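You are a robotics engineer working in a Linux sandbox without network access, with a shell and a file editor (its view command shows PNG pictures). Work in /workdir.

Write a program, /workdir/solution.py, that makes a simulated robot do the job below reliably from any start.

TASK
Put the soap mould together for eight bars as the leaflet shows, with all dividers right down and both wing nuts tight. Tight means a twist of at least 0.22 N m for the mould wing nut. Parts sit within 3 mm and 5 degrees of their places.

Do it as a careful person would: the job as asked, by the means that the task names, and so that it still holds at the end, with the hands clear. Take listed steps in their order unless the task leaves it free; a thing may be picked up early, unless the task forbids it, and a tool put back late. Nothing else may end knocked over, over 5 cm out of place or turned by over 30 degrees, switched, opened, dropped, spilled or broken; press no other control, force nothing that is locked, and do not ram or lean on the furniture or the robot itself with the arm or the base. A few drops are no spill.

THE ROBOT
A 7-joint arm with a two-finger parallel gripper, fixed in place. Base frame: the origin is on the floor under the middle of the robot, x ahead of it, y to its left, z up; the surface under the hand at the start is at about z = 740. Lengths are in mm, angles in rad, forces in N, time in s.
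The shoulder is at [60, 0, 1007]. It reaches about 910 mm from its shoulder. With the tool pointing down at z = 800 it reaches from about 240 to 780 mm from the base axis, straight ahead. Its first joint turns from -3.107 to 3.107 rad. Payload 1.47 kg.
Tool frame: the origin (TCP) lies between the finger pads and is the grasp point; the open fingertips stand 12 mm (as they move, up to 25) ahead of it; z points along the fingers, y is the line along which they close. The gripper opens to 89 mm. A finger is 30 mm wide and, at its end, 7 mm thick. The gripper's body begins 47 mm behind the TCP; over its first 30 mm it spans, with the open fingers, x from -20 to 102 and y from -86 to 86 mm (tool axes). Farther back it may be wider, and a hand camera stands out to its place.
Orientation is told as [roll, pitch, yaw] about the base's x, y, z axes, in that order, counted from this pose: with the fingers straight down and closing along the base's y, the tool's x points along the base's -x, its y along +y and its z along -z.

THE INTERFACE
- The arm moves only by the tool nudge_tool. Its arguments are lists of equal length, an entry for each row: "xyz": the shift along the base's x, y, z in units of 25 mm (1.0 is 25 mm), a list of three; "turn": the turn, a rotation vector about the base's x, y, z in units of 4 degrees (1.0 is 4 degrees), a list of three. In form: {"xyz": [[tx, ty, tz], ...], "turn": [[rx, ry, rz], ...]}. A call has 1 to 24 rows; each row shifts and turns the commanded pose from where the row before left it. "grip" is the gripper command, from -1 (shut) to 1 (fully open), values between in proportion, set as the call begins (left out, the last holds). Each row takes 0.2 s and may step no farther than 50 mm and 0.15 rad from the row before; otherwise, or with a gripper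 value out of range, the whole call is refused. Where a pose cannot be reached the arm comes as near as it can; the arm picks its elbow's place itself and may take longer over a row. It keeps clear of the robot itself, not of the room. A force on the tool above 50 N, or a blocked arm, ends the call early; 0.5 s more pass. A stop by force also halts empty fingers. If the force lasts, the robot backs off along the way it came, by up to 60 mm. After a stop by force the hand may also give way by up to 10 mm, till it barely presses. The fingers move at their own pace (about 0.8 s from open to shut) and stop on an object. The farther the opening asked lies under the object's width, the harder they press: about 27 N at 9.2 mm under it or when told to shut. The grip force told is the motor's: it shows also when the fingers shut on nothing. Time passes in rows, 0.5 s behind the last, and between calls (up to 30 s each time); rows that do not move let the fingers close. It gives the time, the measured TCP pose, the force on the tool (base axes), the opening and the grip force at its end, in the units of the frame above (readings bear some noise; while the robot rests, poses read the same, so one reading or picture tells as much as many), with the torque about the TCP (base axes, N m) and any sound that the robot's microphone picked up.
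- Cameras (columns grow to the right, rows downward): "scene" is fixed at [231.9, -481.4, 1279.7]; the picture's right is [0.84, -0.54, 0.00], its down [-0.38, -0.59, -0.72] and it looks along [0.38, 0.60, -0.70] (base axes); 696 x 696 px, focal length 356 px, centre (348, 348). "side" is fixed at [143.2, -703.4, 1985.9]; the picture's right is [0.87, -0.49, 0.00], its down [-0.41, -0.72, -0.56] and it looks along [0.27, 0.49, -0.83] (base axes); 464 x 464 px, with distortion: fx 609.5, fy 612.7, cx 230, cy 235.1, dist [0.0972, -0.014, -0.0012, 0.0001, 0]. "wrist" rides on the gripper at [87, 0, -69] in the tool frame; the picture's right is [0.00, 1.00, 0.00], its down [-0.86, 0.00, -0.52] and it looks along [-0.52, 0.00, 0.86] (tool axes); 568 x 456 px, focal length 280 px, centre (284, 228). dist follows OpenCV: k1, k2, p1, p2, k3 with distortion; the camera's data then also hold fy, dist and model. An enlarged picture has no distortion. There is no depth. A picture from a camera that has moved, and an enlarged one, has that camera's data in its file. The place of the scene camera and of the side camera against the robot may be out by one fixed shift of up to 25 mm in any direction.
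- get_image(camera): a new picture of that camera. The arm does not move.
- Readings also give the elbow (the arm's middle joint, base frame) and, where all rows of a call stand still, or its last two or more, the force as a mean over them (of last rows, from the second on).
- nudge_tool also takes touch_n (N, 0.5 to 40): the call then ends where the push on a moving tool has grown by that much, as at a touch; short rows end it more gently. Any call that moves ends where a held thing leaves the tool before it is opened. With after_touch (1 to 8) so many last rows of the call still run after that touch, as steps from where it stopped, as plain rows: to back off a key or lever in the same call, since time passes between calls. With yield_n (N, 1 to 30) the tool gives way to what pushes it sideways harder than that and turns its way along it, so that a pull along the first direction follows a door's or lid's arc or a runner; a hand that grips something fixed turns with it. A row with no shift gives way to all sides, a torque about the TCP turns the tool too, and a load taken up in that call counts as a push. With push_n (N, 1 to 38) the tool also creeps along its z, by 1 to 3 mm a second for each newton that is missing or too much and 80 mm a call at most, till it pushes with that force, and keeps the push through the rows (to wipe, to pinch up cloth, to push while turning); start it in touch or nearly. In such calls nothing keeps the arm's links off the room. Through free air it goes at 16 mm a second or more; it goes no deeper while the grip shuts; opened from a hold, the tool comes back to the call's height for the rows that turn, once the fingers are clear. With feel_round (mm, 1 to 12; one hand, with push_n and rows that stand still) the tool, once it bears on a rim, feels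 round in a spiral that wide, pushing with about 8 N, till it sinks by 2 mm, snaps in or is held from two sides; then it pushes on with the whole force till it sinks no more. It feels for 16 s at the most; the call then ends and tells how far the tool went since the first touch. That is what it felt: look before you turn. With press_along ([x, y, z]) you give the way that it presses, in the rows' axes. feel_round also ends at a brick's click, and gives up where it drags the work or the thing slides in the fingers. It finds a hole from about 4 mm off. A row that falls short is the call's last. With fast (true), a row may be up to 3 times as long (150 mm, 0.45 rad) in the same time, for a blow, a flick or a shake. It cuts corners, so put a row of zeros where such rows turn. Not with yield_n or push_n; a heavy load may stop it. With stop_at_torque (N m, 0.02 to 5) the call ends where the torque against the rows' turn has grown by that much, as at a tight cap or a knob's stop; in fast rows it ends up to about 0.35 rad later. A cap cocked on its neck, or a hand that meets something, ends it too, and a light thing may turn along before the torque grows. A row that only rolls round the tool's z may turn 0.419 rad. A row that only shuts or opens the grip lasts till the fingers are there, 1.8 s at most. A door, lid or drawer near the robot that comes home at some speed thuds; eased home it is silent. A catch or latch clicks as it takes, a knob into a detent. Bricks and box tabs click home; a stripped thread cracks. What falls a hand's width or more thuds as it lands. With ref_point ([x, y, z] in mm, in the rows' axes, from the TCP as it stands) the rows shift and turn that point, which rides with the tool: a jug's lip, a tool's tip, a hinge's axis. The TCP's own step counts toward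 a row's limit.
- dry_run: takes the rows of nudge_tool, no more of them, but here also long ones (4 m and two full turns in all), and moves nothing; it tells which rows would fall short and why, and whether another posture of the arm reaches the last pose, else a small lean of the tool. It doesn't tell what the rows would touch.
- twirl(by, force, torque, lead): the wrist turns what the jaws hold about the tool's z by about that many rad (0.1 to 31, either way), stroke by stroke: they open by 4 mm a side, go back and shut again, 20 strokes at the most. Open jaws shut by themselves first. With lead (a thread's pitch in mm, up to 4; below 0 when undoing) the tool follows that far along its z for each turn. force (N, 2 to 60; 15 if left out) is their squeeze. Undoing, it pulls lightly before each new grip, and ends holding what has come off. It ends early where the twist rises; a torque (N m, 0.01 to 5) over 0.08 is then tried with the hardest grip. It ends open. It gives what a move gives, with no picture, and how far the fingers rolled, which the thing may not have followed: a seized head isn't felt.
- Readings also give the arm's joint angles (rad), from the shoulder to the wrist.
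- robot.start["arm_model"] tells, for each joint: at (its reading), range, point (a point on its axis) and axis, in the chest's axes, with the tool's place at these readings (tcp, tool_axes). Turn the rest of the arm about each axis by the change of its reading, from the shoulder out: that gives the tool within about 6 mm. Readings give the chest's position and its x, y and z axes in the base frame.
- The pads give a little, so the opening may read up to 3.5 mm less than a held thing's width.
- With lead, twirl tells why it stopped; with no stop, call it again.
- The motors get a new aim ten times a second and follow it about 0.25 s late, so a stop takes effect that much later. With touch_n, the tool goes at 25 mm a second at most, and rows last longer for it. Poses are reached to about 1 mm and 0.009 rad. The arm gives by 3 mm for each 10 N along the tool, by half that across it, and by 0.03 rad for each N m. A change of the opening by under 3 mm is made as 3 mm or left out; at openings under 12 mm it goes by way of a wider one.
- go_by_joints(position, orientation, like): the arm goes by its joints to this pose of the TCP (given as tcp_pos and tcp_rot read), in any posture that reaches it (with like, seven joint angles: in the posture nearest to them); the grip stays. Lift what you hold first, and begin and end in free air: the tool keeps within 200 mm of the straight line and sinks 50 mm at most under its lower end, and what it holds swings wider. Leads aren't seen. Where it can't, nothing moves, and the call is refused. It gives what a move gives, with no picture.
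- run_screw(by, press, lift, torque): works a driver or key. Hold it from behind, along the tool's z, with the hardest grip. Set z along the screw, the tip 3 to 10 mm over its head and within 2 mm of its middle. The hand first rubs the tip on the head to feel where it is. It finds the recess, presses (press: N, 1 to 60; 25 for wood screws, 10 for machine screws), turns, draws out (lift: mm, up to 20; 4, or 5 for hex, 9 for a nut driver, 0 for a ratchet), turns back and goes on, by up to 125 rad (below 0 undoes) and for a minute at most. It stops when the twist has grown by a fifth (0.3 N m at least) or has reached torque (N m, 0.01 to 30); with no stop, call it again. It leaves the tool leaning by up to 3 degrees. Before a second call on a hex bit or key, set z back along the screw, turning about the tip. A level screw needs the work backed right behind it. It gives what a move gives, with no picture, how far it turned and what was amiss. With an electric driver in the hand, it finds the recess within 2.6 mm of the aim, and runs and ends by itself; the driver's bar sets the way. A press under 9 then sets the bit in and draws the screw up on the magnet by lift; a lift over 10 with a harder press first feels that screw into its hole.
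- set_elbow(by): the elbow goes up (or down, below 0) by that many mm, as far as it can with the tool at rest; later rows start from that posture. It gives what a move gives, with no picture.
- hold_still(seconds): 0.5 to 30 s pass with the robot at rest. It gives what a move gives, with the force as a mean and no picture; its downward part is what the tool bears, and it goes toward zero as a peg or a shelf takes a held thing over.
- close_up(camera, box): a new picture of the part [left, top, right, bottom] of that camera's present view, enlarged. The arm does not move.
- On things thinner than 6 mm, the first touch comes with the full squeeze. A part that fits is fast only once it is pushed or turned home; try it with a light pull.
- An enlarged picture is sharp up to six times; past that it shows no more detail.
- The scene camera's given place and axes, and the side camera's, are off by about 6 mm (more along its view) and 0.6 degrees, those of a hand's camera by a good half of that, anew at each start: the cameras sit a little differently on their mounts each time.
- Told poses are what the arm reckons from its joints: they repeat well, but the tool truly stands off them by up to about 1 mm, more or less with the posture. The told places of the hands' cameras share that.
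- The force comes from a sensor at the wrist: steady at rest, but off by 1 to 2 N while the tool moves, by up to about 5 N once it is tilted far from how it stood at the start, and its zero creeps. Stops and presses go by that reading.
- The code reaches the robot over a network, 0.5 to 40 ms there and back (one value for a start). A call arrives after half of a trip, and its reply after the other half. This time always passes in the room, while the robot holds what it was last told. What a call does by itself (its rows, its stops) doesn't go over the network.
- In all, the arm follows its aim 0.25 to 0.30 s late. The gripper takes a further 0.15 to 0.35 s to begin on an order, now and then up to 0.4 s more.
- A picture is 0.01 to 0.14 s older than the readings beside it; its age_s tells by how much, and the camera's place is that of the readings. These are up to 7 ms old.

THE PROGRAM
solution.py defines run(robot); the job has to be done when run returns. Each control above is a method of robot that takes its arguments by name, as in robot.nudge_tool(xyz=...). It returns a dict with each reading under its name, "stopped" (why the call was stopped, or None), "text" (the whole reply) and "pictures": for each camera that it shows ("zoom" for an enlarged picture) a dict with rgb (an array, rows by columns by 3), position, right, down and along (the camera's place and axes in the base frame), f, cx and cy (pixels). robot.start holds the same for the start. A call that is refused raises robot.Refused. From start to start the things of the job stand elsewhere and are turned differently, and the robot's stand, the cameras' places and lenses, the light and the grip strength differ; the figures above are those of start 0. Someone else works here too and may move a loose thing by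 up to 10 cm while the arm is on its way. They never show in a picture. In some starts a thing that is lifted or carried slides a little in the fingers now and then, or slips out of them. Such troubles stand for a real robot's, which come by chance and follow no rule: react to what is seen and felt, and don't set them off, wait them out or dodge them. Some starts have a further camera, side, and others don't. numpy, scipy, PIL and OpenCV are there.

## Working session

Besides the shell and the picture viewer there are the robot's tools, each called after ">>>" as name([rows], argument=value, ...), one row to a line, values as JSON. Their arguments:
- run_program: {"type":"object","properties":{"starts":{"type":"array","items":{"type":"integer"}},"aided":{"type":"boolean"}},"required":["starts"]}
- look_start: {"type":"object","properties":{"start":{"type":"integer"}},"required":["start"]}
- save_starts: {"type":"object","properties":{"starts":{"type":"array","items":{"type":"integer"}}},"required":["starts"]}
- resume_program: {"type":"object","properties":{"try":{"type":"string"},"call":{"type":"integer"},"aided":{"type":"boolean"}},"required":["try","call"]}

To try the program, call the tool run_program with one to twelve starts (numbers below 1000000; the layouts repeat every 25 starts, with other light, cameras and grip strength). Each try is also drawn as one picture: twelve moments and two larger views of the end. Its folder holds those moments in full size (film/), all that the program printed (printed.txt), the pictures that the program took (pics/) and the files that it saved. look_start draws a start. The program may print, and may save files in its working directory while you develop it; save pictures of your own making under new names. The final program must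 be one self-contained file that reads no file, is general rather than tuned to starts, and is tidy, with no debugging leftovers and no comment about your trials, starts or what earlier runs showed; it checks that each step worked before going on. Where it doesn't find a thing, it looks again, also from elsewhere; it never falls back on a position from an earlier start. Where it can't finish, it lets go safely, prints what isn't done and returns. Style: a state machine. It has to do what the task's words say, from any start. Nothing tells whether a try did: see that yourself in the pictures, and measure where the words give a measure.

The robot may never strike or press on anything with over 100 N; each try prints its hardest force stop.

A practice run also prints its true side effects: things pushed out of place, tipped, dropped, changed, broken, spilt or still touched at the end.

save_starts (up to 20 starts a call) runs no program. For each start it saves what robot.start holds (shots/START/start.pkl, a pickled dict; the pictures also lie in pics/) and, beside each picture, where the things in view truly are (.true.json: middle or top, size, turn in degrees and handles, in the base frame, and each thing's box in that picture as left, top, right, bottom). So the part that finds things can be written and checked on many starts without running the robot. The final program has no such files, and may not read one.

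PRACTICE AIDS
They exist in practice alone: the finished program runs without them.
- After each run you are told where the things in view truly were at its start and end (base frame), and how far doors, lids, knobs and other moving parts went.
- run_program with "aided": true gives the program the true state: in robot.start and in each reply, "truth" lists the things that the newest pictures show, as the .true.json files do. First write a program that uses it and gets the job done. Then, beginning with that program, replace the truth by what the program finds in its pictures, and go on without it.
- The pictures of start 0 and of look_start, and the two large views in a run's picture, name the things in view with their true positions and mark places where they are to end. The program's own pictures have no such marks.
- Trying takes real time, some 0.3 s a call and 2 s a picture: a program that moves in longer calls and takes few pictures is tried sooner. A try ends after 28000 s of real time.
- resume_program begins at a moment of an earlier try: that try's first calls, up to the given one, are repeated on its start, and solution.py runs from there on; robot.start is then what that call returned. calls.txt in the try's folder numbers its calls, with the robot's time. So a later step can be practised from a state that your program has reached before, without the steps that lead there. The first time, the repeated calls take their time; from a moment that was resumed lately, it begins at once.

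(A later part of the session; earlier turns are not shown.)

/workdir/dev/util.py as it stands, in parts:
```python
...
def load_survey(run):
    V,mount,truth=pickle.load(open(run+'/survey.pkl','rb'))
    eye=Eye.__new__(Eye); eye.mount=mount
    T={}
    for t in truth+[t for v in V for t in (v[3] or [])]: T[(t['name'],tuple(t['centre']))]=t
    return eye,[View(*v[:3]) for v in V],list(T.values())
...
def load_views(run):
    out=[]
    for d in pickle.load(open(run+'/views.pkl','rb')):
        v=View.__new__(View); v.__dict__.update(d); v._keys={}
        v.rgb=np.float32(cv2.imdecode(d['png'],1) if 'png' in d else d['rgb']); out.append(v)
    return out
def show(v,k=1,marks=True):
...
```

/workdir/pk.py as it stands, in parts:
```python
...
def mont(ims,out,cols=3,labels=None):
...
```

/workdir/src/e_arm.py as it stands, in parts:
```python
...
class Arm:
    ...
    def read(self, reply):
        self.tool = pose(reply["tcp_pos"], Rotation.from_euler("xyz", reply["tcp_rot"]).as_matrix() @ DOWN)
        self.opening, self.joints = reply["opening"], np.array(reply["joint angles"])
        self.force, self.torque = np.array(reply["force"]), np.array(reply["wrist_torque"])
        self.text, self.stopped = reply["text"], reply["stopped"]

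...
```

View /workdir/start0/pics/000_scene.png

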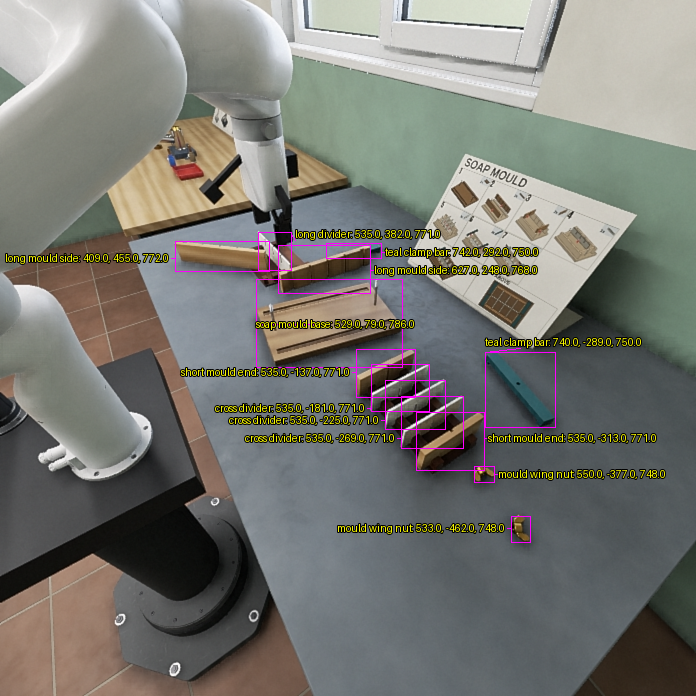

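```bash
cd /workdir && W=200 ./lg runs/009_start7 | sed -n 1,130p
```

```text
== survey #0
 #1 t1 nudge1 p[430.8 -314.7 1059.5] F[0.2 -0.2 -0.2] M[0.04 0.01 0.] o88.8 g0 
 #2 t4 go_by p[562.2 1.5 1086.] F[-0.2 0.2 0.3] M[-0.02 0.01 -0.02] o88.8 g0 
 #3 t5 nudge1 p[562.2 1.1 1085.8] F[-0.2 0 0.2] M[0. 0 -0.01] o88.8 g0 
 #4 t6 nudge1 p[562.2 1.1 1085.9] F[-0.2 0 0.3] M[0. 0.01 -0.02] o88.8 g0 
 #6 t8 nudge11 p[444.4 -322.8 1086.3] F[-0.3 -0.5 0.2] M[0.07 -0.01 0.02] o88.8 g0 
 #7 t9 nudge1 p[445.4 -322.4 1086.2] F[0.1 -0.2 0.5] M[0.06 0.04 0.] o88.8 g0 
 #9 t14 nudge21 p[443.9 323.9 1086.6] F[-0.3 0.2 0.3] M[-0.04 -0.02 -0.03] o88.8 g0 
 #10 t15 nudge1 p[444.3 323.6 1086.4] F[-0.2 0.2 0.3] M[-0.04 0 -0.02] o88.8 g0 
== calibrate #11
 #12 t18 nudge12 p[357.3 24.6 999.4] F[0. 0.1 0.4] M[-0.01 0.05 -0.01] o88.8 g0 
 #13 t18 nudge1 p[358. 24.6 996.4] F[-0.2 0.1 0.3] M[-0.02 0.01 -0.02] o88.8 g0 
 #15 t23 nudge18 p[394.6 27.4 934.9] F[0.1 0.1 0.] M[-0.01 0.03 0.01] o88.8 g0 
 #16 t24 set_e{'by': 100} p[395.1 27.5 934.5] F[0.2 0.2 0.1] M[-0.02 0.02 0.01] o88.8 g0 
 #17 t24 nudge1 p[395.1 27.5 934.7] F[0.2 0.1 0.1] M[-0.01 0.03 0.01] o88.8 g0 
 #19 t30 nudge24 p[398.7 27.6 934.] F[0.2 0 0.1] M[0. 0.03 0.01] o88.8 g0 
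 #20 t31 nudge6 p[395.6 27.3 934.3] F[0.2 0.1 0.3] M[-0.01 0.03 0.01] o88.8 g0 
 #21 t32 nudge1 p[395.5 27.3 934.1] F[0.1 0.1 0.2] M[-0.02 0.02 0.01] o88.8 g0 
 fit v[3, 4, 5] base 1882/1882 d[-0.09 -0.29 0.16 0 -0.02 0.11]
== choose #22
== approach #22
 #23 t34 nudge1{'grip': -0.37} p[395.5 27.3 934.1] F[0.2 0.1 0.4] M[0. 0.02 0.] o28.0 g0 
 #24 t38 nudge15 p[408.6 416.8 924.4] F[0.2 -0.1 0.4] M[0.02 0.03 0.] o28.0 g0 
 #25 t39 nudge4 p[409. 416.8 851.1] F[0.1 -0.1 0.4] M[0. 0.02 0.01] o28.0 g0 
 fit v[6] long side 181/181 d[-0.13 -0.06 0.15 0 -0.06 -0.53]
== take #26
 #27 t40 nudge2 p[408.9 416.9 830.8] F[0.3 0 0.2] M[-0.01 0.03 0.] o28.0 g0 
 #28 t42 nudge6{t6} p[408.6 416.8 800.7] F[0.2 -0.1 0.5] M[0.01 0.03 0.] o28.0 g0 
 #29 t43 nudge1{'grip': -1.0} p[408.7 416.6 800.6] F[0.5 -0.3 0.5] M[-0.01 0.02 -0.02] o14.0 g28 
 #30 t45 nudge6 p[408.7 416.7 846.] F[0.2 0.3 -1.3] M[-0.02 0.01 -0.01] o14.0 g28 
== carry #30
 #31 t50 nudge23 p[421.8 88.2 925.4] F[0.2 0.1 -1.2] M[-0.02 0.03 0.] o14.0 g28 
 #32 t52 nudge5 p[421.8 88.1 833.5] F[0.5 0.2 -0.9] M[-0.03 0.07 0.01] o14.0 g28 
 fit v[7] base 243/243 d[-1.34 -0.95 -0.46 -0.01 0 0.04]; long side* 108/120 d[0.54 0.04 0.08 0 -0.42 -0.04]
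 fit v[7] base 243/243 d[-0.06 0 -0.02 -0.01 -0.01 0.01]; long side* 106/119 d[0.02 0 -0.02 0 -0.01 -0.]
== insert #33
 #34 t53 nudge2 p[420.9 87.6 824.3] F[0.1 0 -1.] M[0. 0.02 0.] o14.0 g28 
 fit v[8] base 224/224 d[0.25 0.46 0.15 -0.03 0.01 0.03]; long side* 113/120 d[-0.03 0.01 0 0 -0.02 0.01]
 fit v[8] base 224/224 d[0.08 0.02 -0.01 -0.02 0.01 -0.01]; long side* 114/120 d[-0.01 0 0.02 0 0.01 -0.]
 #36 t54 nudge1 p[421.2 88.5 823.2] F[0.3 0.1 -0.9] M[-0.01 0.04 0.01] o14.0 g28 
 #37 t54 nudge1 p[421.2 88.5 823.4] F[0.2 0 -1.] M[0.01 0.03 0.01] o14.0 g28 
 #38 t55 nudge1 p[420.6 87.4 822.6] F[0.1 0 -1.] M[0. 0.01 0.] o14.0 g28 
 #39 t57 nudge6{t5} p[422. 87.6 816.5] F[1.2 -0.4 -0.9] M[-0.01 -0.03 0.] o14.0 g28 
 #40 t58 nudge3{t8} p[421.6 88. 815.3] F[0.2 -0.2 1.3] M[-0.08 -0.08 -0.05] o14.0 g28 TOUCH3
== release #40
 #41 t60 nudge1{'grip': -0.37} p[421.1 87.1 815.1] F[0.2 0 0.4] M[0. 0.03 0.] o27.6 g0 
 #42 t61 nudge5 p[421. 87.6 866.] F[0.1 0 0.4] M[0. 0.02 0.] o27.6 g0 
 fit v[9] base 318/318 d[0.39 -0.09 -0.15 0.07 -0.02 -0.03]
 fit v[9] base 318/318 d[0.02 0.06 0.05 -0.01 0 -0.01]; long side 174/181 d[0.05 0.12 0.02 0.01 -0.01 0.04]
== choose #43
== approach #43
 #44 t62 nudge1{'grip': -0.37} p[421. 87.6 865.6] F[0.2 0 0.3] M[0.01 0.03 0.01] o27.6 g0 
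 #45 t64 nudge7 p[408.8 212.3 924.7] F[-0.1 -0.1 0.] M[0.02 0 0.] o27.6 g0 
 #46 t65 nudge4 p[409.4 212.2 850.8] F[0.3 -0.1 0.3] M[0.01 0.04 0.] o27.6 g0 
 fit v[10] long side 181/181 d[0.76 0.23 -0.15 0 0.18 0.27]
== take #47
 #48 t66 nudge2 p[410. 212.2 830.3] F[0.2 0.1 0.3] M[-0.02 0.02 0.] o27.6 g0 
 #49 t68 nudge6{t6} p[409.9 212.6 800.8] F[0.2 0.2 0.2] M[-0.03 0.03 0.] o27.6 g0 
 #50 t69 nudge1{'grip': -1.0} p[409.9 212.7 800.9] F[0.2 0.4 0.3] M[0.01 0.01 0.] o14.0 g28 
 #51 t71 nudge6 p[410.1 213. 845.7] F[0.3 0 -1.3] M[0. 0.03 0.] o14.0 g28 
== carry #51
 #52 t74 nudge13 p[366.6 -34.9 924.8] F[0.4 0 -1.2] M[0.01 0.07 0.] o14.0 g28 
 #53 t76 nudge5 p[366.5 -34.4 834.1] F[0.1 0.1 -1.2] M[-0.01 0.03 0.] o14.0 g28 
 fit v[11] base 56/56 d[-0.19 0.26 0.38 0 0 -0.09]; long side* 116/125 d[-0.26 -0.08 0.19 0 -0.09 -0.06]
 fit v[11] base 56/56 d[0.05 0.01 0.05 0 0.01 -0.01]; long side 60/60 d[-0.01 0.04 -0.01 0.03 0 0.04]; long side* 116/125 d[0 -0.01 0 0 0 -0.01]
== insert #54
 #55 t76 nudge2 p[366.7 -34.2 824.6] F[0.1 0.1 -0.9] M[-0.01 0.02 0.] o14.0 g28 
 fit v[12] base 57/57 d[-0.1 0.12 0.01 0.01 -0.03 -0.02]; long side* 119/125 d[0.02 -0.01 0.04 0 -0.02 -0.]
 fit v[12] base 56/56 d[0.15 0.01 0.02 0.01 -0.02 -0.01]; long side 44/44 d[0.1 0.04 0.01 0.01 0 0.01]; long side* 120/125 d[0 0 -0.01 0 0 -0.]
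 #57 t77 nudge1 p[367.3 -33.7 824.1] F[0.3 0 -1.] M[-0.01 0.04 0.] o14.0 g28 
 #58 t78 nudge1 p[366.9 -34.1 823.9] F[0.2 0.1 -0.9] M[-0.01 0.02 0.] o14.0 g28 
 #59 t80 nudge6{t5} p[367.7 -34.6 819.2] F[2.5 -2.2 2.1] M[0.04 0.28 0.05] o14.0 g28 
 #60 t81 nudge3{t8} p[367.3 -34.1 815.9] F[-0.5 1.1 4.3] M[-0.06 -0.23 -0.03] o14.0 g28 
== release #60
 #61 t83 nudge1{'grip': -0.37} p[367.2 -34.2 815.8] F[0.1 0 0.4] M[-0.01 0.02 0.] o27.6 g0 
 #62 t84 nudge5 p[366.9 -34.1 862.9] F[0.4 -0.1 0.4] M[0.01 0.06 -0.01] o27.6 g0 
 fit v[13] base 98/98 d[0.44 -0.25 -0.07 -0.11 0.09 0.07]
 fit v[13] base 96/96 d[0.22 -0.02 0.05 -0.03 0.03 -0.07]; long side 178/181 d[-0.05 0.02 0.06 0.02 0.02 0.13]; long side 115/115 d[0.28 0.08 0.01 0.21 0 0.03]
== choose #63
== approach #63
 #64 t85 nudge1{'grip': -0.41} p[367. -34.1 862.6] F[0.2 -0.1 0.3] M[0.02 0.02 -0.01] o27.6 g0 
 #65 t88 nudge8 p[566.1 -137.2 924.3] F[0.1 0.2 -0.1] M[-0.04 0.02 0.] o27.6 g0 
 #66 t88 set_e{'by': 100} p[565.7 -137. 924.6] F[0.1 0.1 0.1] M[-0.02 0.02 0.] o27.6 g0 
 #67 t90 nudge4 p[565.9 -136.9 850.9] F[0.2 0 0.1] M[0.01 0.03 0.] o27.6 g0 
 fit v[14] short end 100/100 d[0.54 -0.22 -0.27 0 0.06 -0.08]
== take #68
 #69 t91 nudge2 p[565. -136.8 830.4] F[0.3 -0.1 0.4] M[0.02 0.05 0.] o27.6 g0 
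 #70 t93 nudge6{t6} p[565.7 -136.6 800.8] F[0.3 -0.1 0.5] M[0.01 0.05 0.01] o27.6 g0 
 #71 t94 nudge1{'grip': -1.0} p[565.7 -136.6 800.8] F[0.3 0 0.5] M[0.01 -0.01 0.] o12.0 g28 
 #72 t96 nudge6 p[565.5 -136.5 845.5] F[0. 0.1 -0.4] M[-0.02 -0.01 0.] o12.0 g28 
== carry #72
 #73 t99 nudge14 p[307.5 98.7 923.9] F[0. -0.3 -0.3] M[0.05 0.01 0.] o12.0 g28 
 #74 t100 nudge3 p[308.4 99.1 878.2] F[0. 0 -0.1] M[0.01 0 0.] o12.0 g28 
 fit v[15] base 150/157 d[0.32 0.36 -0.42 0.07 -0.01 0.12]; short end* 60/60 d[-0.35 0.03 0.2 0 0.08 -0.02]
 fit v[15] base 126/126 d[0.07 0.03 0.13 -0.01 -0.02 0.09]; long side 109/109 d[-0.48 0.04 -0.03 -0.17 0 0.03]; long side 127/128 d[-0.05 0.06 0.01 -0.11 0 -0.13]; short end* 60/60 d[-0.02 0 0.01 0 0.
== insert #75
 #76 t101 nudge2 p[308.9 98.4 869.1] F[0.2 -0.2 -0.1] M[0.05 0.02 0.01] o12.0 g28 
 fit v[16] base 119/119 d[-0.04 -0.08 -0.15 -0.01 -0.01 -0.07]; short end* 60/60 d[0.1 0.01 -0.09 0 -0.01 -0.03]
 fit v[16] base 119/119 d[0 0 0.11 0 -0.01 0.]; long side 102/102 d[-0.05 0.19 -0.03 -0.1 0 -0.07]; long side 117/118 d[0.01 -0.08 0.01 -0.12 0 0.05]; short end* 60/60 d[-0.02 0 -0.02 0 0.04 -0.]
 #78 t102 nudge1 p[307.8 99.2 868.] F[0.3 0 -0.1] M[0.02 0.03 0.01] o12.0 g29 
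 #79 t103 nudge1 p[308.5 98.5 867.6] F[0.2 0.1 0.] M[0.01 0.03 0.] o12.0 g28 
 #80 t105 nudge6{t5} p[308.5 98.7 863.5] F[-0.1 0.1 -0.2] M[-0.03 0.05 -0.02] o12.0 g28 TOUCH6
 #81 t106 nudge1 p[308.6 98.5 867.4] F[0.2 0.2 -0.4] M[-0.01 0.02 0.] o12.0 g28 
 #82 t106 nudge1 p[308.7 98.5 867.5] F[0.3 0.2 -0.4] M[-0.01 0.03 0.] o12.0 g28 
 #83 t108 nudge6{t5} p[309.5 98.8 863.9] F[-0.3 -0.3 0.6] M[0.04 0.03 -0.01] o12.0 g28 TOUCH6
 #84 t109 nudge1 p[307.5 98.6 868.] F[0.1 0.1 -0.2] M[0.01 0 0.] o12.0 g28 
 #85 t111 nudge6{t5} p[308. 98.7 862.] F[0.2 0.1 -0.2] M[0.02 0.02 0.] o12.0 g28 
 #86 t116 nudge21{t8} p[308.3 99. 815.8] F[-0.1 0.1 0.7] M[0. 0.02 0.02] o12.0 g27 TOUCH21
== release #86
 #87 t117 nudge1{'grip': -0.41} p[308.4 99. 815.8] F[0.2 0.2 0.4] M[-0.03 0.02 0.] o26.0 g0 
 #88 t118 nudge5 p[307.2 99.2 865.8] F[-0.1 0.3 0.3] M[-0.03 -0.02 0.] o26.0 g0 
 fit v[17] base 107/107 d[-0.21 -0.24 -0.2 -0.15 0.01 -0.06]
 fit v[17] base 106/106 d[0.01 -0.07 0.07 0.01 0 0.01]; long side 117/118 d[-0.02 0.09 -0.02 -0.07 0 0.07]; long side 121/121 d[-0.07 -0.16 0.03 -0.09 0 -0.08]; short end 94/100 d[0 0.01 -0.03 -0.01 0
== choose #89
== approach #89
 #90 t119 nudge1{'grip': -0.41} p[307.3 99.2 865.5] F[0. 0.3 0.2] M[-0.05 0 0.01] o26.0 g0 
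 #91 t124 nudge20 p[566.4 -313.2 925.6] F[0.2 0.1 0.4] M[-0.01 0.04 0.02] o26.0 g0 
 #92 t125 set_e{'by': 100} p[565.7 -313.1 925.] F[-0.1 0.1 0.3] M[-0.02 -0.02 0.] o26.0 g0 
 #93 t126 nudge4 p[566.2 -313.5 851.5] F[0. -0.1 0.7] M[0. -0.01 0.] o26.0 g0 
 fit v[18] short end 100/100 d[-0.53 -0.1 -0.26 0 0.06 -0.06]
== take #94
 #95 t128 nudge2 p[565.6 -313.2 830.4] F[0. 0.1 0.7] M[-0.02 0 0.] o26.0 g0 
 #96 t129 nudge6{t6} p[565. -312.8 800.3] F[-0.1 0 0.4] M[0.01 -0.02 0.] o26.0 g0 
 #97 t131 nudge1{'grip': -1.0} p[564.9 -312.8 800.2] F[-0.3 0.1 0.4] M[0. -0.05 0.] o12.0 g28 
 #98 t132 nudge6 p[565. -313.1 845.7] F[0.2 0.2 -0.3] M[-0.03 0.01 0.01] o12.0 g28 
== carry #98
 #99 t136 nudge13 p[505.4 11.5 925.] F[0.1 -0.2 -0.7] M[0.03 -0.01 0.01] o12.0 g28 
 #100 t137 nudge3 p[505.9 12. 877.5] F[-0.2 0.1 0.] M[0. -0.04 0.01] o12.0 g28 
 fit v[19] base 118/118 d[0.05 0.04 0.27 -0.01 0.01 0.05]; short end* 58/60 d[0.98 -0.05 0.32 0 0.09 -0.05]
 fit v[19] base 118/118 d[0.03 0.01 -0.07 0 0.01 -0.02]; long side 113/113 d[0.06 -0.09 0.02 -0.09 0 0.03]; long side 128/130 d[0.17 0.03 -0.03 -0.14 0 -0.06]; short end 2/5 d[-0.04 -0.09 0.01 0 0 -0.
```

```bash
cd /workdir && W=200 ./lg runs/011_start7 | tail -50; cat runs/011_start7/printed.txt | tail -20; cat runs/009_start7/calls.txt | tail -5
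```

```text
opening: 4.0
gripper_force: 25.4
joint angles: [-0.112, -0.803, 0.497, 2.962, 0.452, 0.965, 1.939]
elbow: [-115.0, 45.1, 1244.1]
joints allow a turn about the tool's z of: [0.873, -6.283]
chest position: [-0.2, -0.0, 1007.0]
chest axes: [[1.0, 0.0, 0.0], [0.0, 1.0, 0.0], [0.0, 0.0, 1.0]]
stopped in row 11: the torque grew by the amount asked; the commanded pose is now the measured one
 #357 t552 hold_{'seconds': 0.5} p[282.5 77.2 859.3] F[-0.2 -0.7 0.5] M[-0.1 0.06 -0.1] o4.0 g25 
 #358 t553 nudge3 p[282.5 77.2 859.3] F[0.2 0.4 0.] M[-0.13 0.06 0.11] o4.0 g26 
-133.97060390696495
 #359 t554 nudge3 p[282.5 77.2 859.3] F[-0.2 0.3 0.] M[0.16 -0.08 0.07] o4.0 g26 
-137.0072802211583
 #360 t555 nudge3 p[282.5 77.2 859.3] F[0.2 0 0.1] M[-0.21 0.1 0.05] o4.0 g25 
-140.10125231486475
 #361 t556 nudge3 p[282.5 77.2 859.3] F[-0.1 -0.4 0.2] M[-0.18 0.09 0.08] o4.0 g26 
-142.96624183861525
 #362 t558 nudge3 p[282.4 77.2 859.3] F[-0.7 -0.5 0.4] M[0.16 -0.12 0.07] o4.0 g26 
-146.0106826800747
 #363 t559 nudge3 p[282.4 77.3 859.3] F[0.6 0.6 0.] M[-0.13 0.09 0.2] o4.0 g26 
-148.9557401041486
 #364 t560 nudge3 p[282.5 77.2 859.3] F[0.4 0 0.] M[-0.18 0.14 0.19] o4.0 g26 
-152.01636792897511
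 #365 t561 nudge3 p[282.5 77.2 859.3] F[-0.9 -0.6 0.6] M[0.14 -0.13 0.13] o4.0 g26 
-154.9965506516276
 #366 t562 nudge3 p[282.5 77.2 859.3] F[0.8 0.6 -0.2] M[0.09 -0.1 0.24] o4.0 g26 
-157.9759311863079
 #367 t563 nudge3 p[282.5 77.2 859.3] F[-0.7 -0.8 0.1] M[0.17 -0.24 0.2] o4.0 g26 
-160.72612860293586
 #368 t564 nudge3 p[282.4 77.2 859.3] F[-0.3 -0.6 -0.1] M[0.17 -0.21 0.24] o4.0 g26 
-163.71347421297858
 #369 t566 nudge3 p[282.5 77.1 859.3] F[-0.8 -0.7 0.4] M[0.12 -0.21 0.23] o4.4 g26 
-166.83208704598852
 #370 t567 nudge3 p[282.5 77.2 859.3] F[0.3 -0.4 0.] M[0.14 -0.22 0.3] o4.4 g27 
-169.89259381435107
 #371 t568 nudge3 p[282.5 77.2 859.2] F[1.4 0.6 0.1] M[-0.08 0.18 0.31] o4.4 g26 
-172.585810605565
 #373 t569 nudge1{'grip': -0.03} p[282.5 77.2 859.3] F[0.1 -0.2 0.1] M[0.03 0 0.] o42.8 g0 
 #375 t570 nudge2 p[281.8 77.2 919.5] F[-0.1 -0.2 -0.1] M[0.03 -0.02 0.] o42.8 g0 
a long side [-0.05 -0.64 -0.10 | -0.29 0.01 0.01]
a long side [-0.05 -0.14 -0.45 | -0.98 0.00 0.02]
a short end [1.33 -0.24 -0.21 | 0.70 0.03 0.02]
a short end [-0.97 -0.23 -0.25 | 0.34 -0.01 0.15]
the long divider [0.50 -1.03 0.31 | 0.39 0.01 -179.97]
a cross divider [-0.89 -0.35 0.18 | -0.07 -0.00 0.25]
a cross divider [-0.76 -0.06 0.21 | -0.18 0.01 0.20]
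a cross divider [-0.99 -0.42 0.17 | -0.09 0.01 0.01]
a clamp bar [-0.08 0.53 -0.03 | -0.01 -0.01 179.96]
a clamp bar [0.32 -0.39 0.08 | -0.00 0.00 0.12]
cpu 0.40927981000000013
291 416.3 s close_up
292 417.1 s nudge_tool
293 417.8 s nudge_tool
294 418.5 s nudge_tool
295 418.5 s close_up
```

```bash
cd /workdir && cat pk.py | head -30; python3 - <<'E'
exec(open('/workdir/dev/util.py').read())
eye,V,T=load_survey('runs/006_start3')
mont([np.uint8(np.clip(v.rgb,0,255)) for v in V],'tmp/a.png',3,[str(i) for i in range(5)])
for t in T: print(t['name'],t['centre'],t['yaw'],t['tilt'])
E
```

```text
import pickle, sys, cv2, numpy as np
def mont(ims,out,cols=3,labels=None):
    H=max(i.shape[0] for i in ims); W=max(i.shape[1] for i in ims)
    rows=(len(ims)+cols-1)//cols
    M=np.zeros((H*rows,W*cols,3),np.uint8)
    for k,i in enumerate(ims):
        i=np.ascontiguousarray(i[...,::-1])
        if labels: cv2.putText(i,str(labels[k]),(5,18),0,.6,(0,255,255),1)
        M[k//cols*H:k//cols*H+i.shape[0], k%cols*W:k%cols*W+i.shape[1]]=i
    cv2.imwrite(out,M)
if __name__=='__main__':
    P=pickle.load(open(sys.argv[1]+'/pics.pkl','rb'))
    if len(sys.argv)==2: print([(i,p['tag']) for i,p in enumerate(P)])
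    else:
        ids=[int(x) for x in sys.argv[3:]]
        mont([P[i]['rgb'] for i in ids],'tmp/a.png',int(sys.argv[2]),[f"{i} {P[i]['tag']}" for i in ids])
soap mould base [518.0, 84.0, 786.0] 178.0 0
long mould side [437.0, 350.0, 768.0] -97.0 0
long mould side [635.0, 432.0, 774.0] 90.0 0
short mould end [585.0, -87.0, 771.0] -180.0 0
short mould end [585.0, -263.0, 771.0] 0.0 0
long divider [585.0, 432.0, 771.0] -90.0 0
cross divider [585.0, -131.0, 771.0] 0.0 0
cross divider [585.0, -175.0, 771.0] 0.0 0
cross divider [585.0, -219.0, 771.0] 0.0 0
teal clamp bar [783.0, 211.0, 750.0] -17.0 0
teal clamp bar [758.0, -153.0, 750.0] 70.0 0
mould wing nut [597.0, -394.0, 748.0] -18.0 90
mould wing nut [597.0, -295.0, 747.0] -167.0 90
```

View /workdir/tmp/a.png

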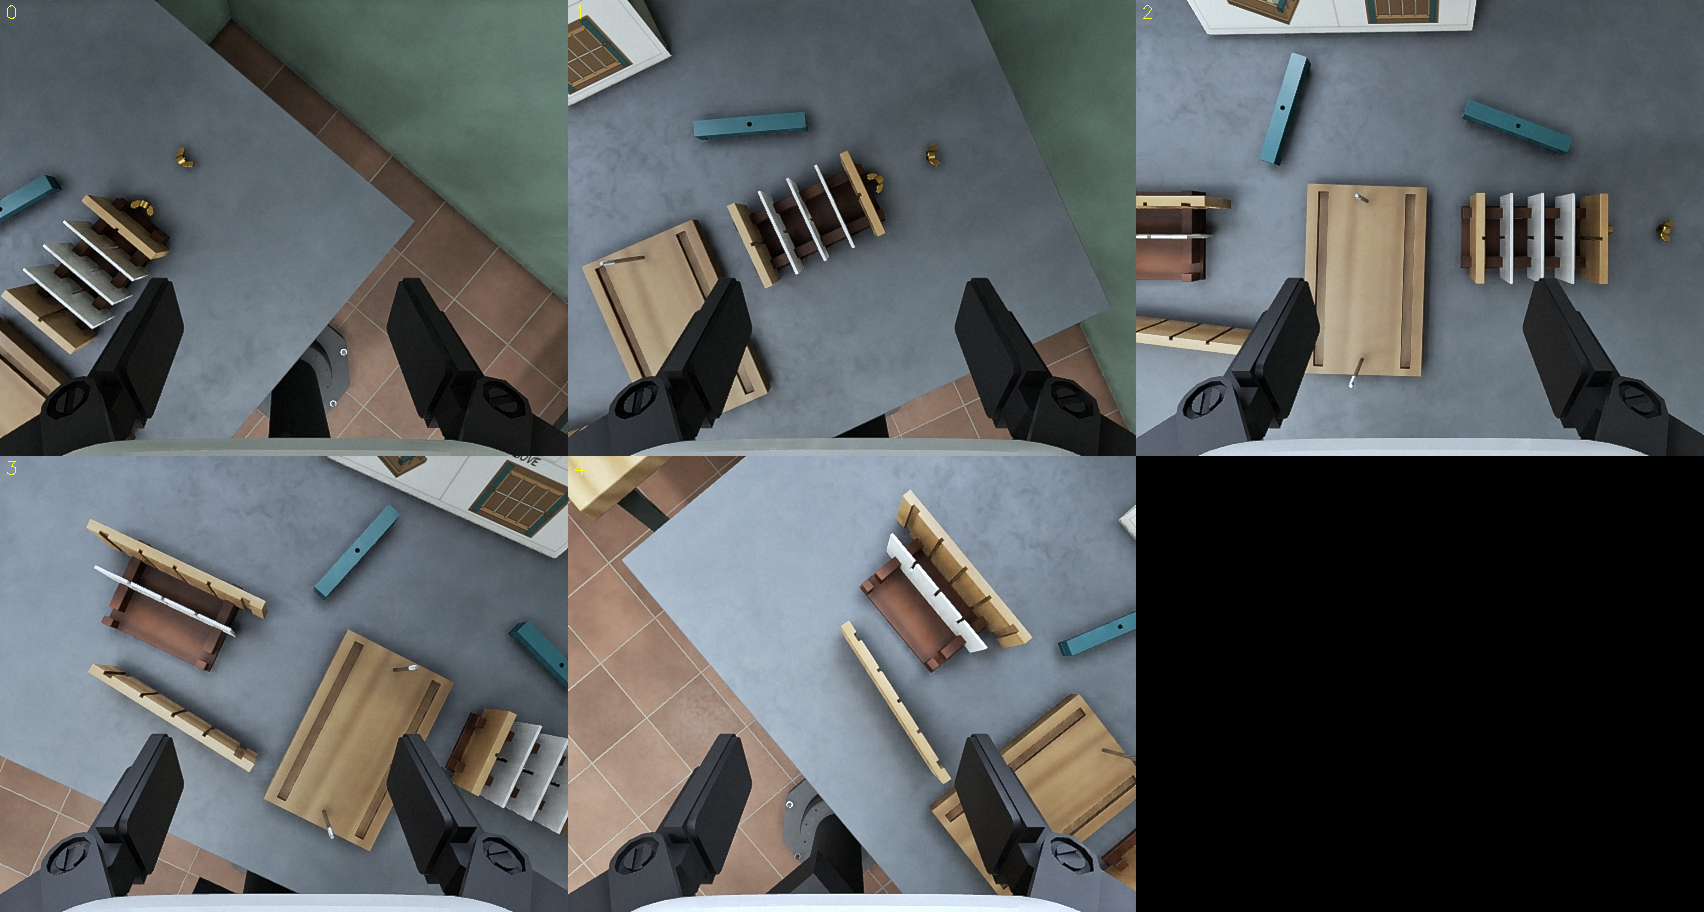

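```bash
cd /workdir && python3 - <<'E'
exec(open('/workdir/dev/util.py').read())
ims=[]
for s in range(12):
    eye,V,T=load_survey('runs/006_start%d'%s)
    ims.append(cv2.resize(np.uint8(np.clip(V[3].rgb,0,255)),None,fx=.8,fy=.8,interpolation=cv2.INTER_AREA))
    print(s,V[3].rgb.shape,round(V[3].f),np.median(V[2].rgb.reshape(-1,3),axis=0),np.median(V[1].rgb.reshape(-1,3),axis=0))
mont(ims,'tmp/a.png',4,[str(i) for i in range(12)])
E
```

```text
0 (456, 568, 3) 280 [117. 125. 128.] [89. 96. 97.]
1 (456, 568, 3) 280 [106. 106. 101.] [ 98. 100. 100.]
2 (456, 568, 3) 280 [123. 125. 125.] [105. 108. 110.]
3 (456, 568, 3) 280 [101. 109. 114.] [86. 98. 99.]
4 (456, 568, 3) 280 [125. 125. 119.] [118. 117. 112.]
5 (456, 568, 3) 280 [100.  96.  91.] [89. 88. 85.]
6 (456, 568, 3) 280 [117. 116. 109.] [113. 115. 113.]
7 (456, 568, 3) 280 [107. 117. 119.] [ 90. 104. 105.]
8 (456, 568, 3) 280 [111. 112. 112.] [ 94. 100.  94.]
9 (456, 568, 3) 280 [99. 98. 96.] [93. 96. 91.]
10 (456, 568, 3) 280 [106. 114. 117.] [88. 99. 97.]
11 (456, 568, 3) 280 [110. 116. 110.] [103. 109. 110.]
```

View /workdir/tmp/a.png

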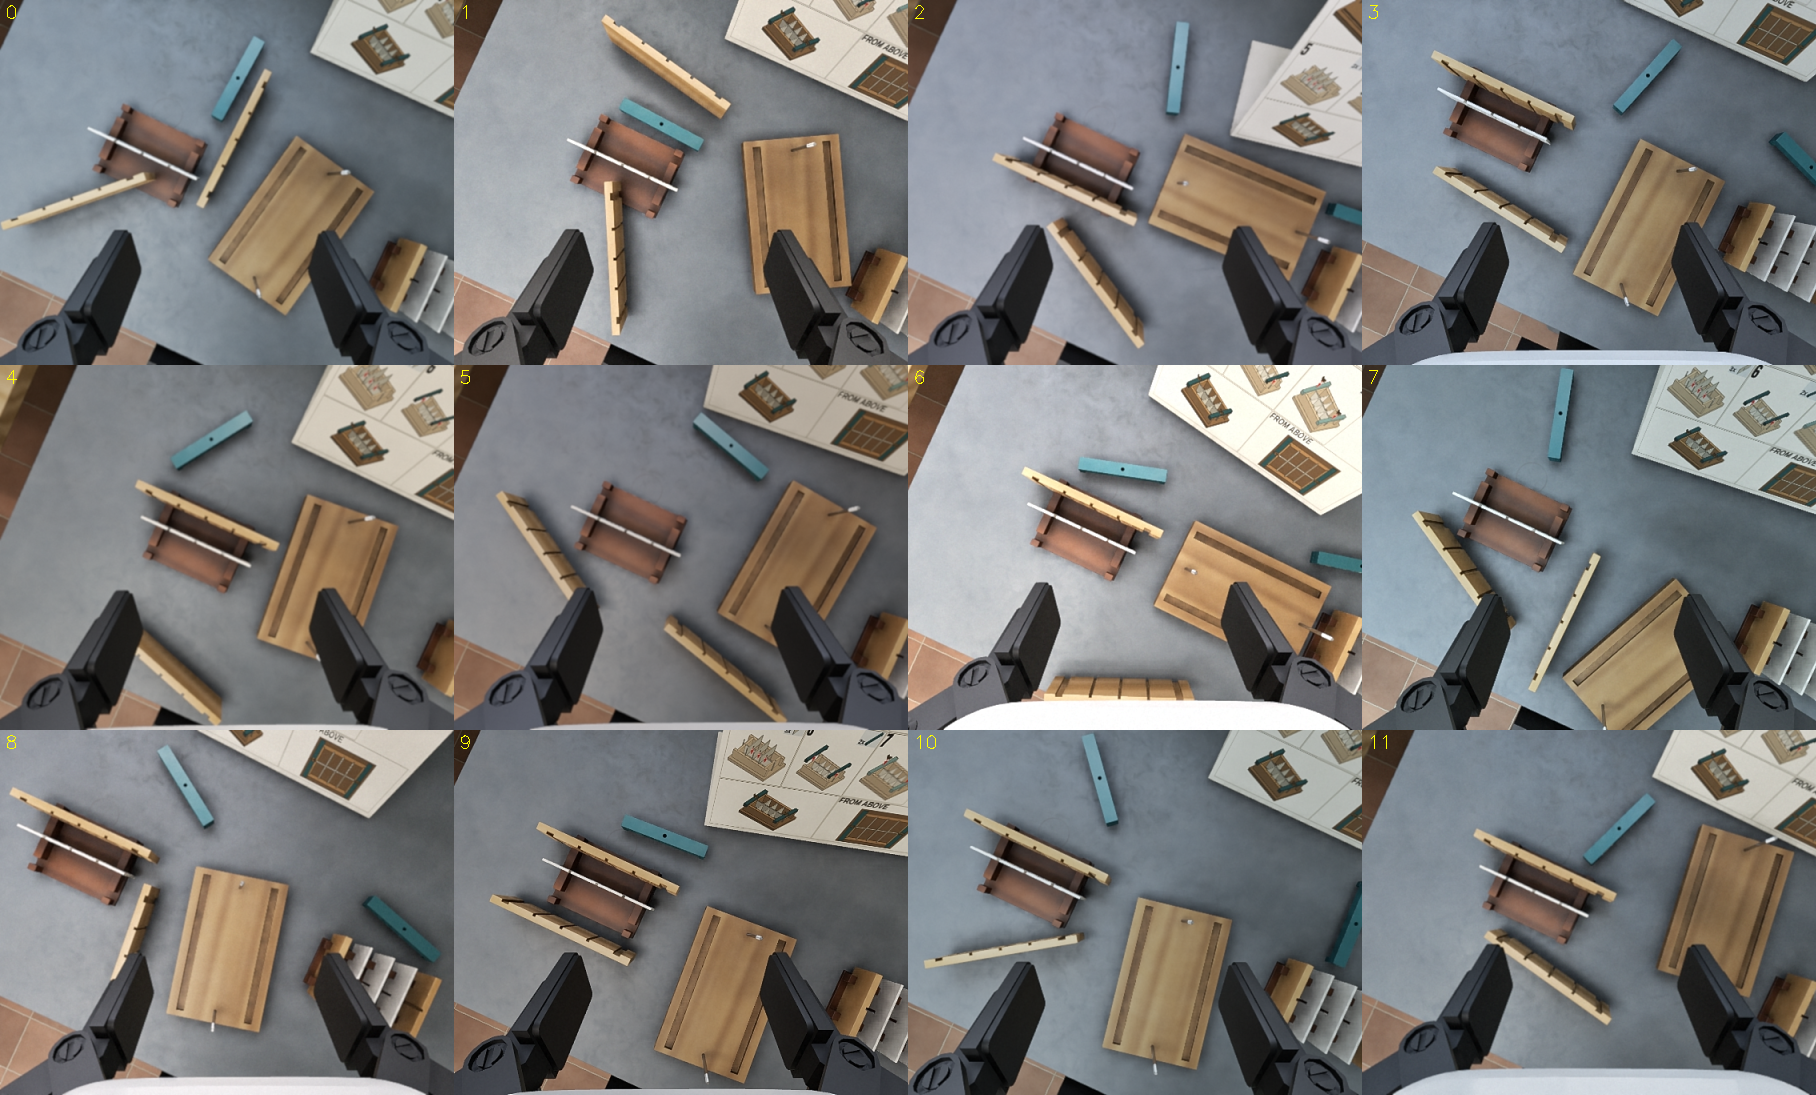

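```bash
cd /workdir && W=170 ./lg runs/011_start7 | grep '#' | head -52; tail -26 runs/011_start7/solution.py | head -14; W=330 ./lg runs/010_start7 | grep -v "^ fit" | head -24
```

```text
== start_nut #294
 #295 t438 hold_{'seconds': 0.5} p[282.1 77.4 855.7] F[-0.9 -2. -5.1] M[-0.03 0.01 -0.01] o15.6 g28 
 #309 t440 nudge1{'grip': -0.03} p[282.2 77.4 855.7] F[-0.1 0.3 0.1] M[-0.06 -0.01 0.01] o42.4 g0 
 #310 t440 nudge1 p[282. 77.3 854.7] F[0.2 0.3 0.1] M[-0.05 0.02 0.01] o42.4 g0 out of reach, approached as far as the arm can: row 1 (row 1: the arm would meet the robot
 #311 t442 nudge9 p[282.1 77.2 854.9] F[0.1 0.2 -0.1] M[-0.01 0.01 0.] o42.4 g0 
 #312 t444 nudge1{'grip': -1.0} p[282.1 77.4 854.8] F[-1.9 -1.9 1.1] M[0.07 0.02 -0.03] o15.6 g28 
 #313 t450 nudge16{'stop_at_torque': 0.1} p[283. 77.3 854.3] F[2.7 -2.5 0.1] M[-0.08 -0.08 0.04] o15.6 g28 
 #314 t451 nudge1{'grip': -0.03} p[283. 77.3 854.3] F[-0.1 0.4 0.1] M[-0.05 -0.02 0.] o43.6 g0 
 #315 t454 nudge9 p[282.6 77.5 855.] F[-0.1 0.2 0.] M[-0.02 -0.03 0.] o43.6 g0 
 #317 t455 nudge1{'grip': -1.0} p[282.5 77.5 854.9] F[0. 0 0.] M[-0.01 0 0.01] o15.6 g28 
 #318 t459 nudge16{'stop_at_torque': 0.1} p[283.1 77.3 854.6] F[2.8 -2.5 -0.1] M[-0.14 -0.22 0.04] o14.8 g28 
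 #319 t461 nudge1{'grip': -0.03} p[283.1 77.4 854.6] F[-0.1 0.2 0.] M[-0.01 -0.01 0.] o42.8 g0 
 #320 t463 nudge9 p[282.3 77.9 855.5] F[0. 0.3 0.] M[-0.04 -0.01 0.] o42.8 g0 
 #321 t465 nudge1{'grip': -1.0} p[282.3 77.5 855.5] F[0. -0.3 0.1] M[-0.01 -0.02 -0.03] o14.8 g28 
 #322 t471 nudge16{'stop_at_torque': 0.1} p[283.1 77.3 855.] F[3.5 -2.4 0.] M[-0.01 0.02 0.02] o14.8 g28 
 #323 t473 nudge1{'grip': -0.03} p[283.1 77.3 855.] F[0.1 0.2 0.] M[-0.03 0 0.] o42.8 g0 
 #324 t475 nudge9 p[282.3 77.4 855.5] F[0.1 0.2 0.] M[-0.02 0 0.01] o42.8 g0 
 #325 t477 nudge1{'grip': -1.0} p[282.3 77.7 856.4] F[0.2 0.2 0.1] M[0.02 -0.02 -0.01] o14.8 g28 
 #326 t481 nudge16{'stop_at_torque': 0.1} p[282.9 77.4 855.9] F[3.6 -1.9 -0.1] M[-0.05 -0.04 0.04] o14.8 g28 
 #327 t483 nudge1{'grip': -0.03} p[282.5 78. 856.6] F[0.1 0.3 0.] M[-0.05 0 0.01] o42.8 g0 
 #328 t485 nudge9 p[282.9 77.8 857.1] F[0. 0.3 -0.1] M[-0.03 -0.02 0.] o42.8 g0 
 #329 t487 nudge1{'grip': -1.0} p[282.2 77.3 857.1] F[-0.1 0.6 0.] M[0.01 0 0.] o14.8 g28 
 #330 t492 nudge16{'stop_at_torque': 0.1} p[283.1 77.2 856.5] F[2.5 -2.7 0.] M[0. 0.01 0.04] o14.8 g28 
 #331 t493 nudge1{'grip': -0.03} p[282.1 77.8 856.6] F[0. 0 0.1] M[0.01 -0.01 0.] o42.8 g0 
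 #332 t495 nudge9 p[282.5 77.6 857.3] F[-0.1 0.2 0.1] M[-0.02 -0.02 0.01] o42.8 g0 
 #334 t496 nudge1{'grip': -1.0} p[282.4 77.5 857.1] F[0. -0.7 0.] M[-0.02 -0.01 -0.01] o14.8 g27 
 #335 t502 nudge16{'stop_at_torque': 0.1} p[282.7 77.4 856.8] F[3.4 -1.7 -0.9] M[-0.02 -0.07 -0.01] o14.8 g28 
 #336 t504 nudge1{'grip': -0.03} p[282.4 78.4 856.9] F[-0.1 -0.1 0.] M[0.01 -0.02 0.] o42.8 g0 
 #337 t506 nudge9 p[282. 77.9 857.4] F[-0.2 0 0.2] M[0. -0.03 0.01] o42.8 g0 
 #338 t508 nudge1{'grip': -1.0} p[281.9 77.5 857.3] F[-0.1 -1.1 0.] M[0. -0.01 -0.01] o14.8 g28 
 #339 t514 nudge16{'stop_at_torque': 0.1} p[282.8 77.6 856.9] F[3.3 -1.9 0.2] M[-0.02 0.04 0.02] o14.8 g28 
 #340 t515 nudge1{'grip': -0.03} p[282.3 78. 857.8] F[-0.1 -0.1 0.] M[0.01 -0.01 0.] o42.8 g0 
 #341 t517 nudge9 p[282.7 77.6 858.3] F[0. -0.2 -0.1] M[0.04 0 0.] o42.8 g0 
 #342 t519 nudge1{'grip': -1.0} p[282.8 77.6 860.2] F[-0.6 -1.4 4.] M[-0.02 0.05 -0.04] o4.0 g26 
 #343 t524 nudge16{'stop_at_torque': 0.1} p[281.8 77.4 859.7] F[0.7 -0.9 2.1] M[-0.02 -0.01 0.02] o4.0 g26 
 #344 t525 nudge1{'grip': -0.03} p[282.2 77.9 858.2] F[0. 0 0.] M[0.01 -0.01 0.] o42.8 g0 
 #345 t528 nudge9 p[282.2 77.4 858.6] F[0.1 -0.2 0.] M[0.04 0.01 -0.01] o42.8 g0 
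 #346 t529 nudge1{'grip': -1.0} p[283.1 77.6 859.8] F[-0.1 -0.9 3.1] M[-0.01 -0.02 0.] o4.0 g26 
 #347 t533 nudge16{'stop_at_torque': 0.1} p[281.9 77.6 859.3] F[-2. -2.4 2.9] M[0. 0.02 0.01] o4.0 g26 
 #348 t535 nudge1{'grip': -0.03} p[282. 77.7 858.2] F[0. -0.1 0.1] M[0.02 0 0.] o42.8 g0 
 #349 t537 nudge9 p[282. 77.6 859.1] F[-0.2 -0.2 0.] M[0.03 -0.03 -0.01] o42.8 g0 
 #351 t539 nudge1{'grip': -1.0} p[282. 77.6 859.2] F[-0.2 0 0.1] M[0.04 -0.02 0.] o4.0 g26 
 #352 t543 nudge16{'stop_at_torque': 0.1} p[282.9 77.5 858.7] F[1.7 -2.3 -0.1] M[-0.01 -0.1 0.04] o4.0 g26 
 #353 t544 nudge1{'grip': -0.03} p[282.2 77.8 858.7] F[-0.1 0 -0.1] M[0.01 -0.01 -0.01] o42.8 g0 
 #354 t546 nudge9 p[283. 77.8 859.7] F[0. 0 0.1] M[0.02 -0.01 -0.01] o42.8 g0 
 #355 t548 nudge1{'grip': -1.0} p[282.8 77.7 859.7] F[0. -0.6 -0.1] M[0.02 -0.02 0.] o4.0 g26 
 #356 t551 nudge16{'stop_at_torque': 0.1} p[282.5 77.2 859.3] F[0.3 0.1 -0.1] M[0.03 0 -0.02] o4.0 g25 stopped in row 11: the torque grew by the amount asked; the command
 #357 t552 hold_{'seconds': 0.5} p[282.5 77.2 859.3] F[-0.2 -0.7 0.5] M[-0.1 0.06 -0.1] o4.0 g25 
 #358 t553 nudge3 p[282.5 77.2 859.3] F[0.2 0.4 0.] M[-0.13 0.06 0.11] o4.0 g26 
 #359 t554 nudge3 p[282.5 77.2 859.3] F[-0.2 0.3 0.] M[0.16 -0.08 0.07] o4.0 g26 
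 #360 t555 nudge3 p[282.5 77.2 859.3] F[0.2 0 0.1] M[-0.21 0.1 0.05] o4.0 g25 
 #361 t556 nudge3 p[282.5 77.2 859.3] F[-0.1 -0.4 0.2] M[-0.18 0.09 0.08] o4.0 g26 
    log('cpu',time.process_time()-t0); dump()
RESUME='/workdir/runs/009_start7/ck_294_start_nut.pkl'
def start_nut(self):
    arm=self.arm; nut=self.nut; r=arm.robot
    arm.read(r.hold_still(seconds=0.5)); arm.aim=arm.tool.copy(); CALLS[0]=308
    arm.grip(43); nut.held=False; arm.holding=False
    stud=(self.base.pose@self.seat.pose)[:3,3]; yaw=arm.heading(arm.aim)+arm.bearing(stud)+math.pi
    def at(y): return pose((282.6,77.3,850),tool_axes(y))
    def turn(a,b,n,dz=0,**k):
        return arm.follow([shift(z=dz*(i+1)/n)@at(a+(b-a)*(i+1)/n) for i in range(n)],**k)
    arm.line(at(yaw-math.pi)); turn(yaw-math.pi,yaw,9)
    nut.pose=pose(stud+[0,0,5],rot(EZ*yaw))
    for k in range(16):
        arm.grip(0)
== start_nut #294
[283.86 78.58 862.60 | 180.00 0.00 66.27]
 #295 t421 nudge12{t3} p[283.4 77.1 859.] F[0.3 0.3 0.1] M[-0.04 0.02 0.] o15.6 g28 
 #297 t426 nudge3{'push_n': 6, 'feel_round': 2} p[283. 77.6 856.7] F[0.9 0.1 0.] M[-0.04 0.01 0.01] o15.6 g28 stopped in row 3: it sank and bears again, or is held from two sides; the commanded pose is now the measured one t: 426.2 tcp_pos: [283.0, 77.6, 856.7] tcp_rot: [0.009, -0.014, -1.984] force: [0.9, 0.1, 0.0] mean force: 
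t: 426.2
tcp_pos: [283.0, 77.6, 856.7]
tcp_rot: [0.009, -0.014, -1.984]
force: [0.9, 0.1, 0.0]
mean force: [-0.55, -1.1, 5.58]
wrist_torque: [-0.04, 0.01, 0.01]
opening: 15.6
gripper_force: 28.0
joint angles: [0.588, -0.733, -0.281, 2.971, -0.258, 0.904, -0.618]
elbow: [-64.2, -100.0, 1258.9]
joints allow a turn about the tool's z of: [4.189, -3.142]
the tool went since the first touch: [-0.2, 0.5, -0.1]
chest position: [-0.2, -0.0, 1007.0]
chest axes: [[1.0, 0.0, 0.0], [0.0, 1.0, 0.0], [0.0, 0.0, 1.0]]
stopped in row 3: it sank and bears again, or is held from two sides; the commanded pose is now the measured one
 #299 t427 hold_{'seconds': 0.5} p[283. 77.6 856.7] F[0.5 0.1 0.2] M[-0.02 0 0.02] o15.6 g28 
heading 47.095905320129575
 #300 t430 nudge12{'push_n': 4} p[282.5 76.6 856.1] F[1.6 -4.8 0.9] M[-0.17 0.04 0.03] o15.6 g27 
t: 430.2
tcp_pos: [282.5, 76.6, 856.1]
```

```bash
cd /workdir && python3 - <<'E'
exec(open('/workdir/dev/util.py').read())
V=load_views('runs/011_start7'); W=load_views('runs/010_start7')
print(len(V),len(W))
mont([show(v,0.7,False) for v in (W[-3:]+V[-3:])],'tmp/a.png',3)
E
```

```text
5 4
```

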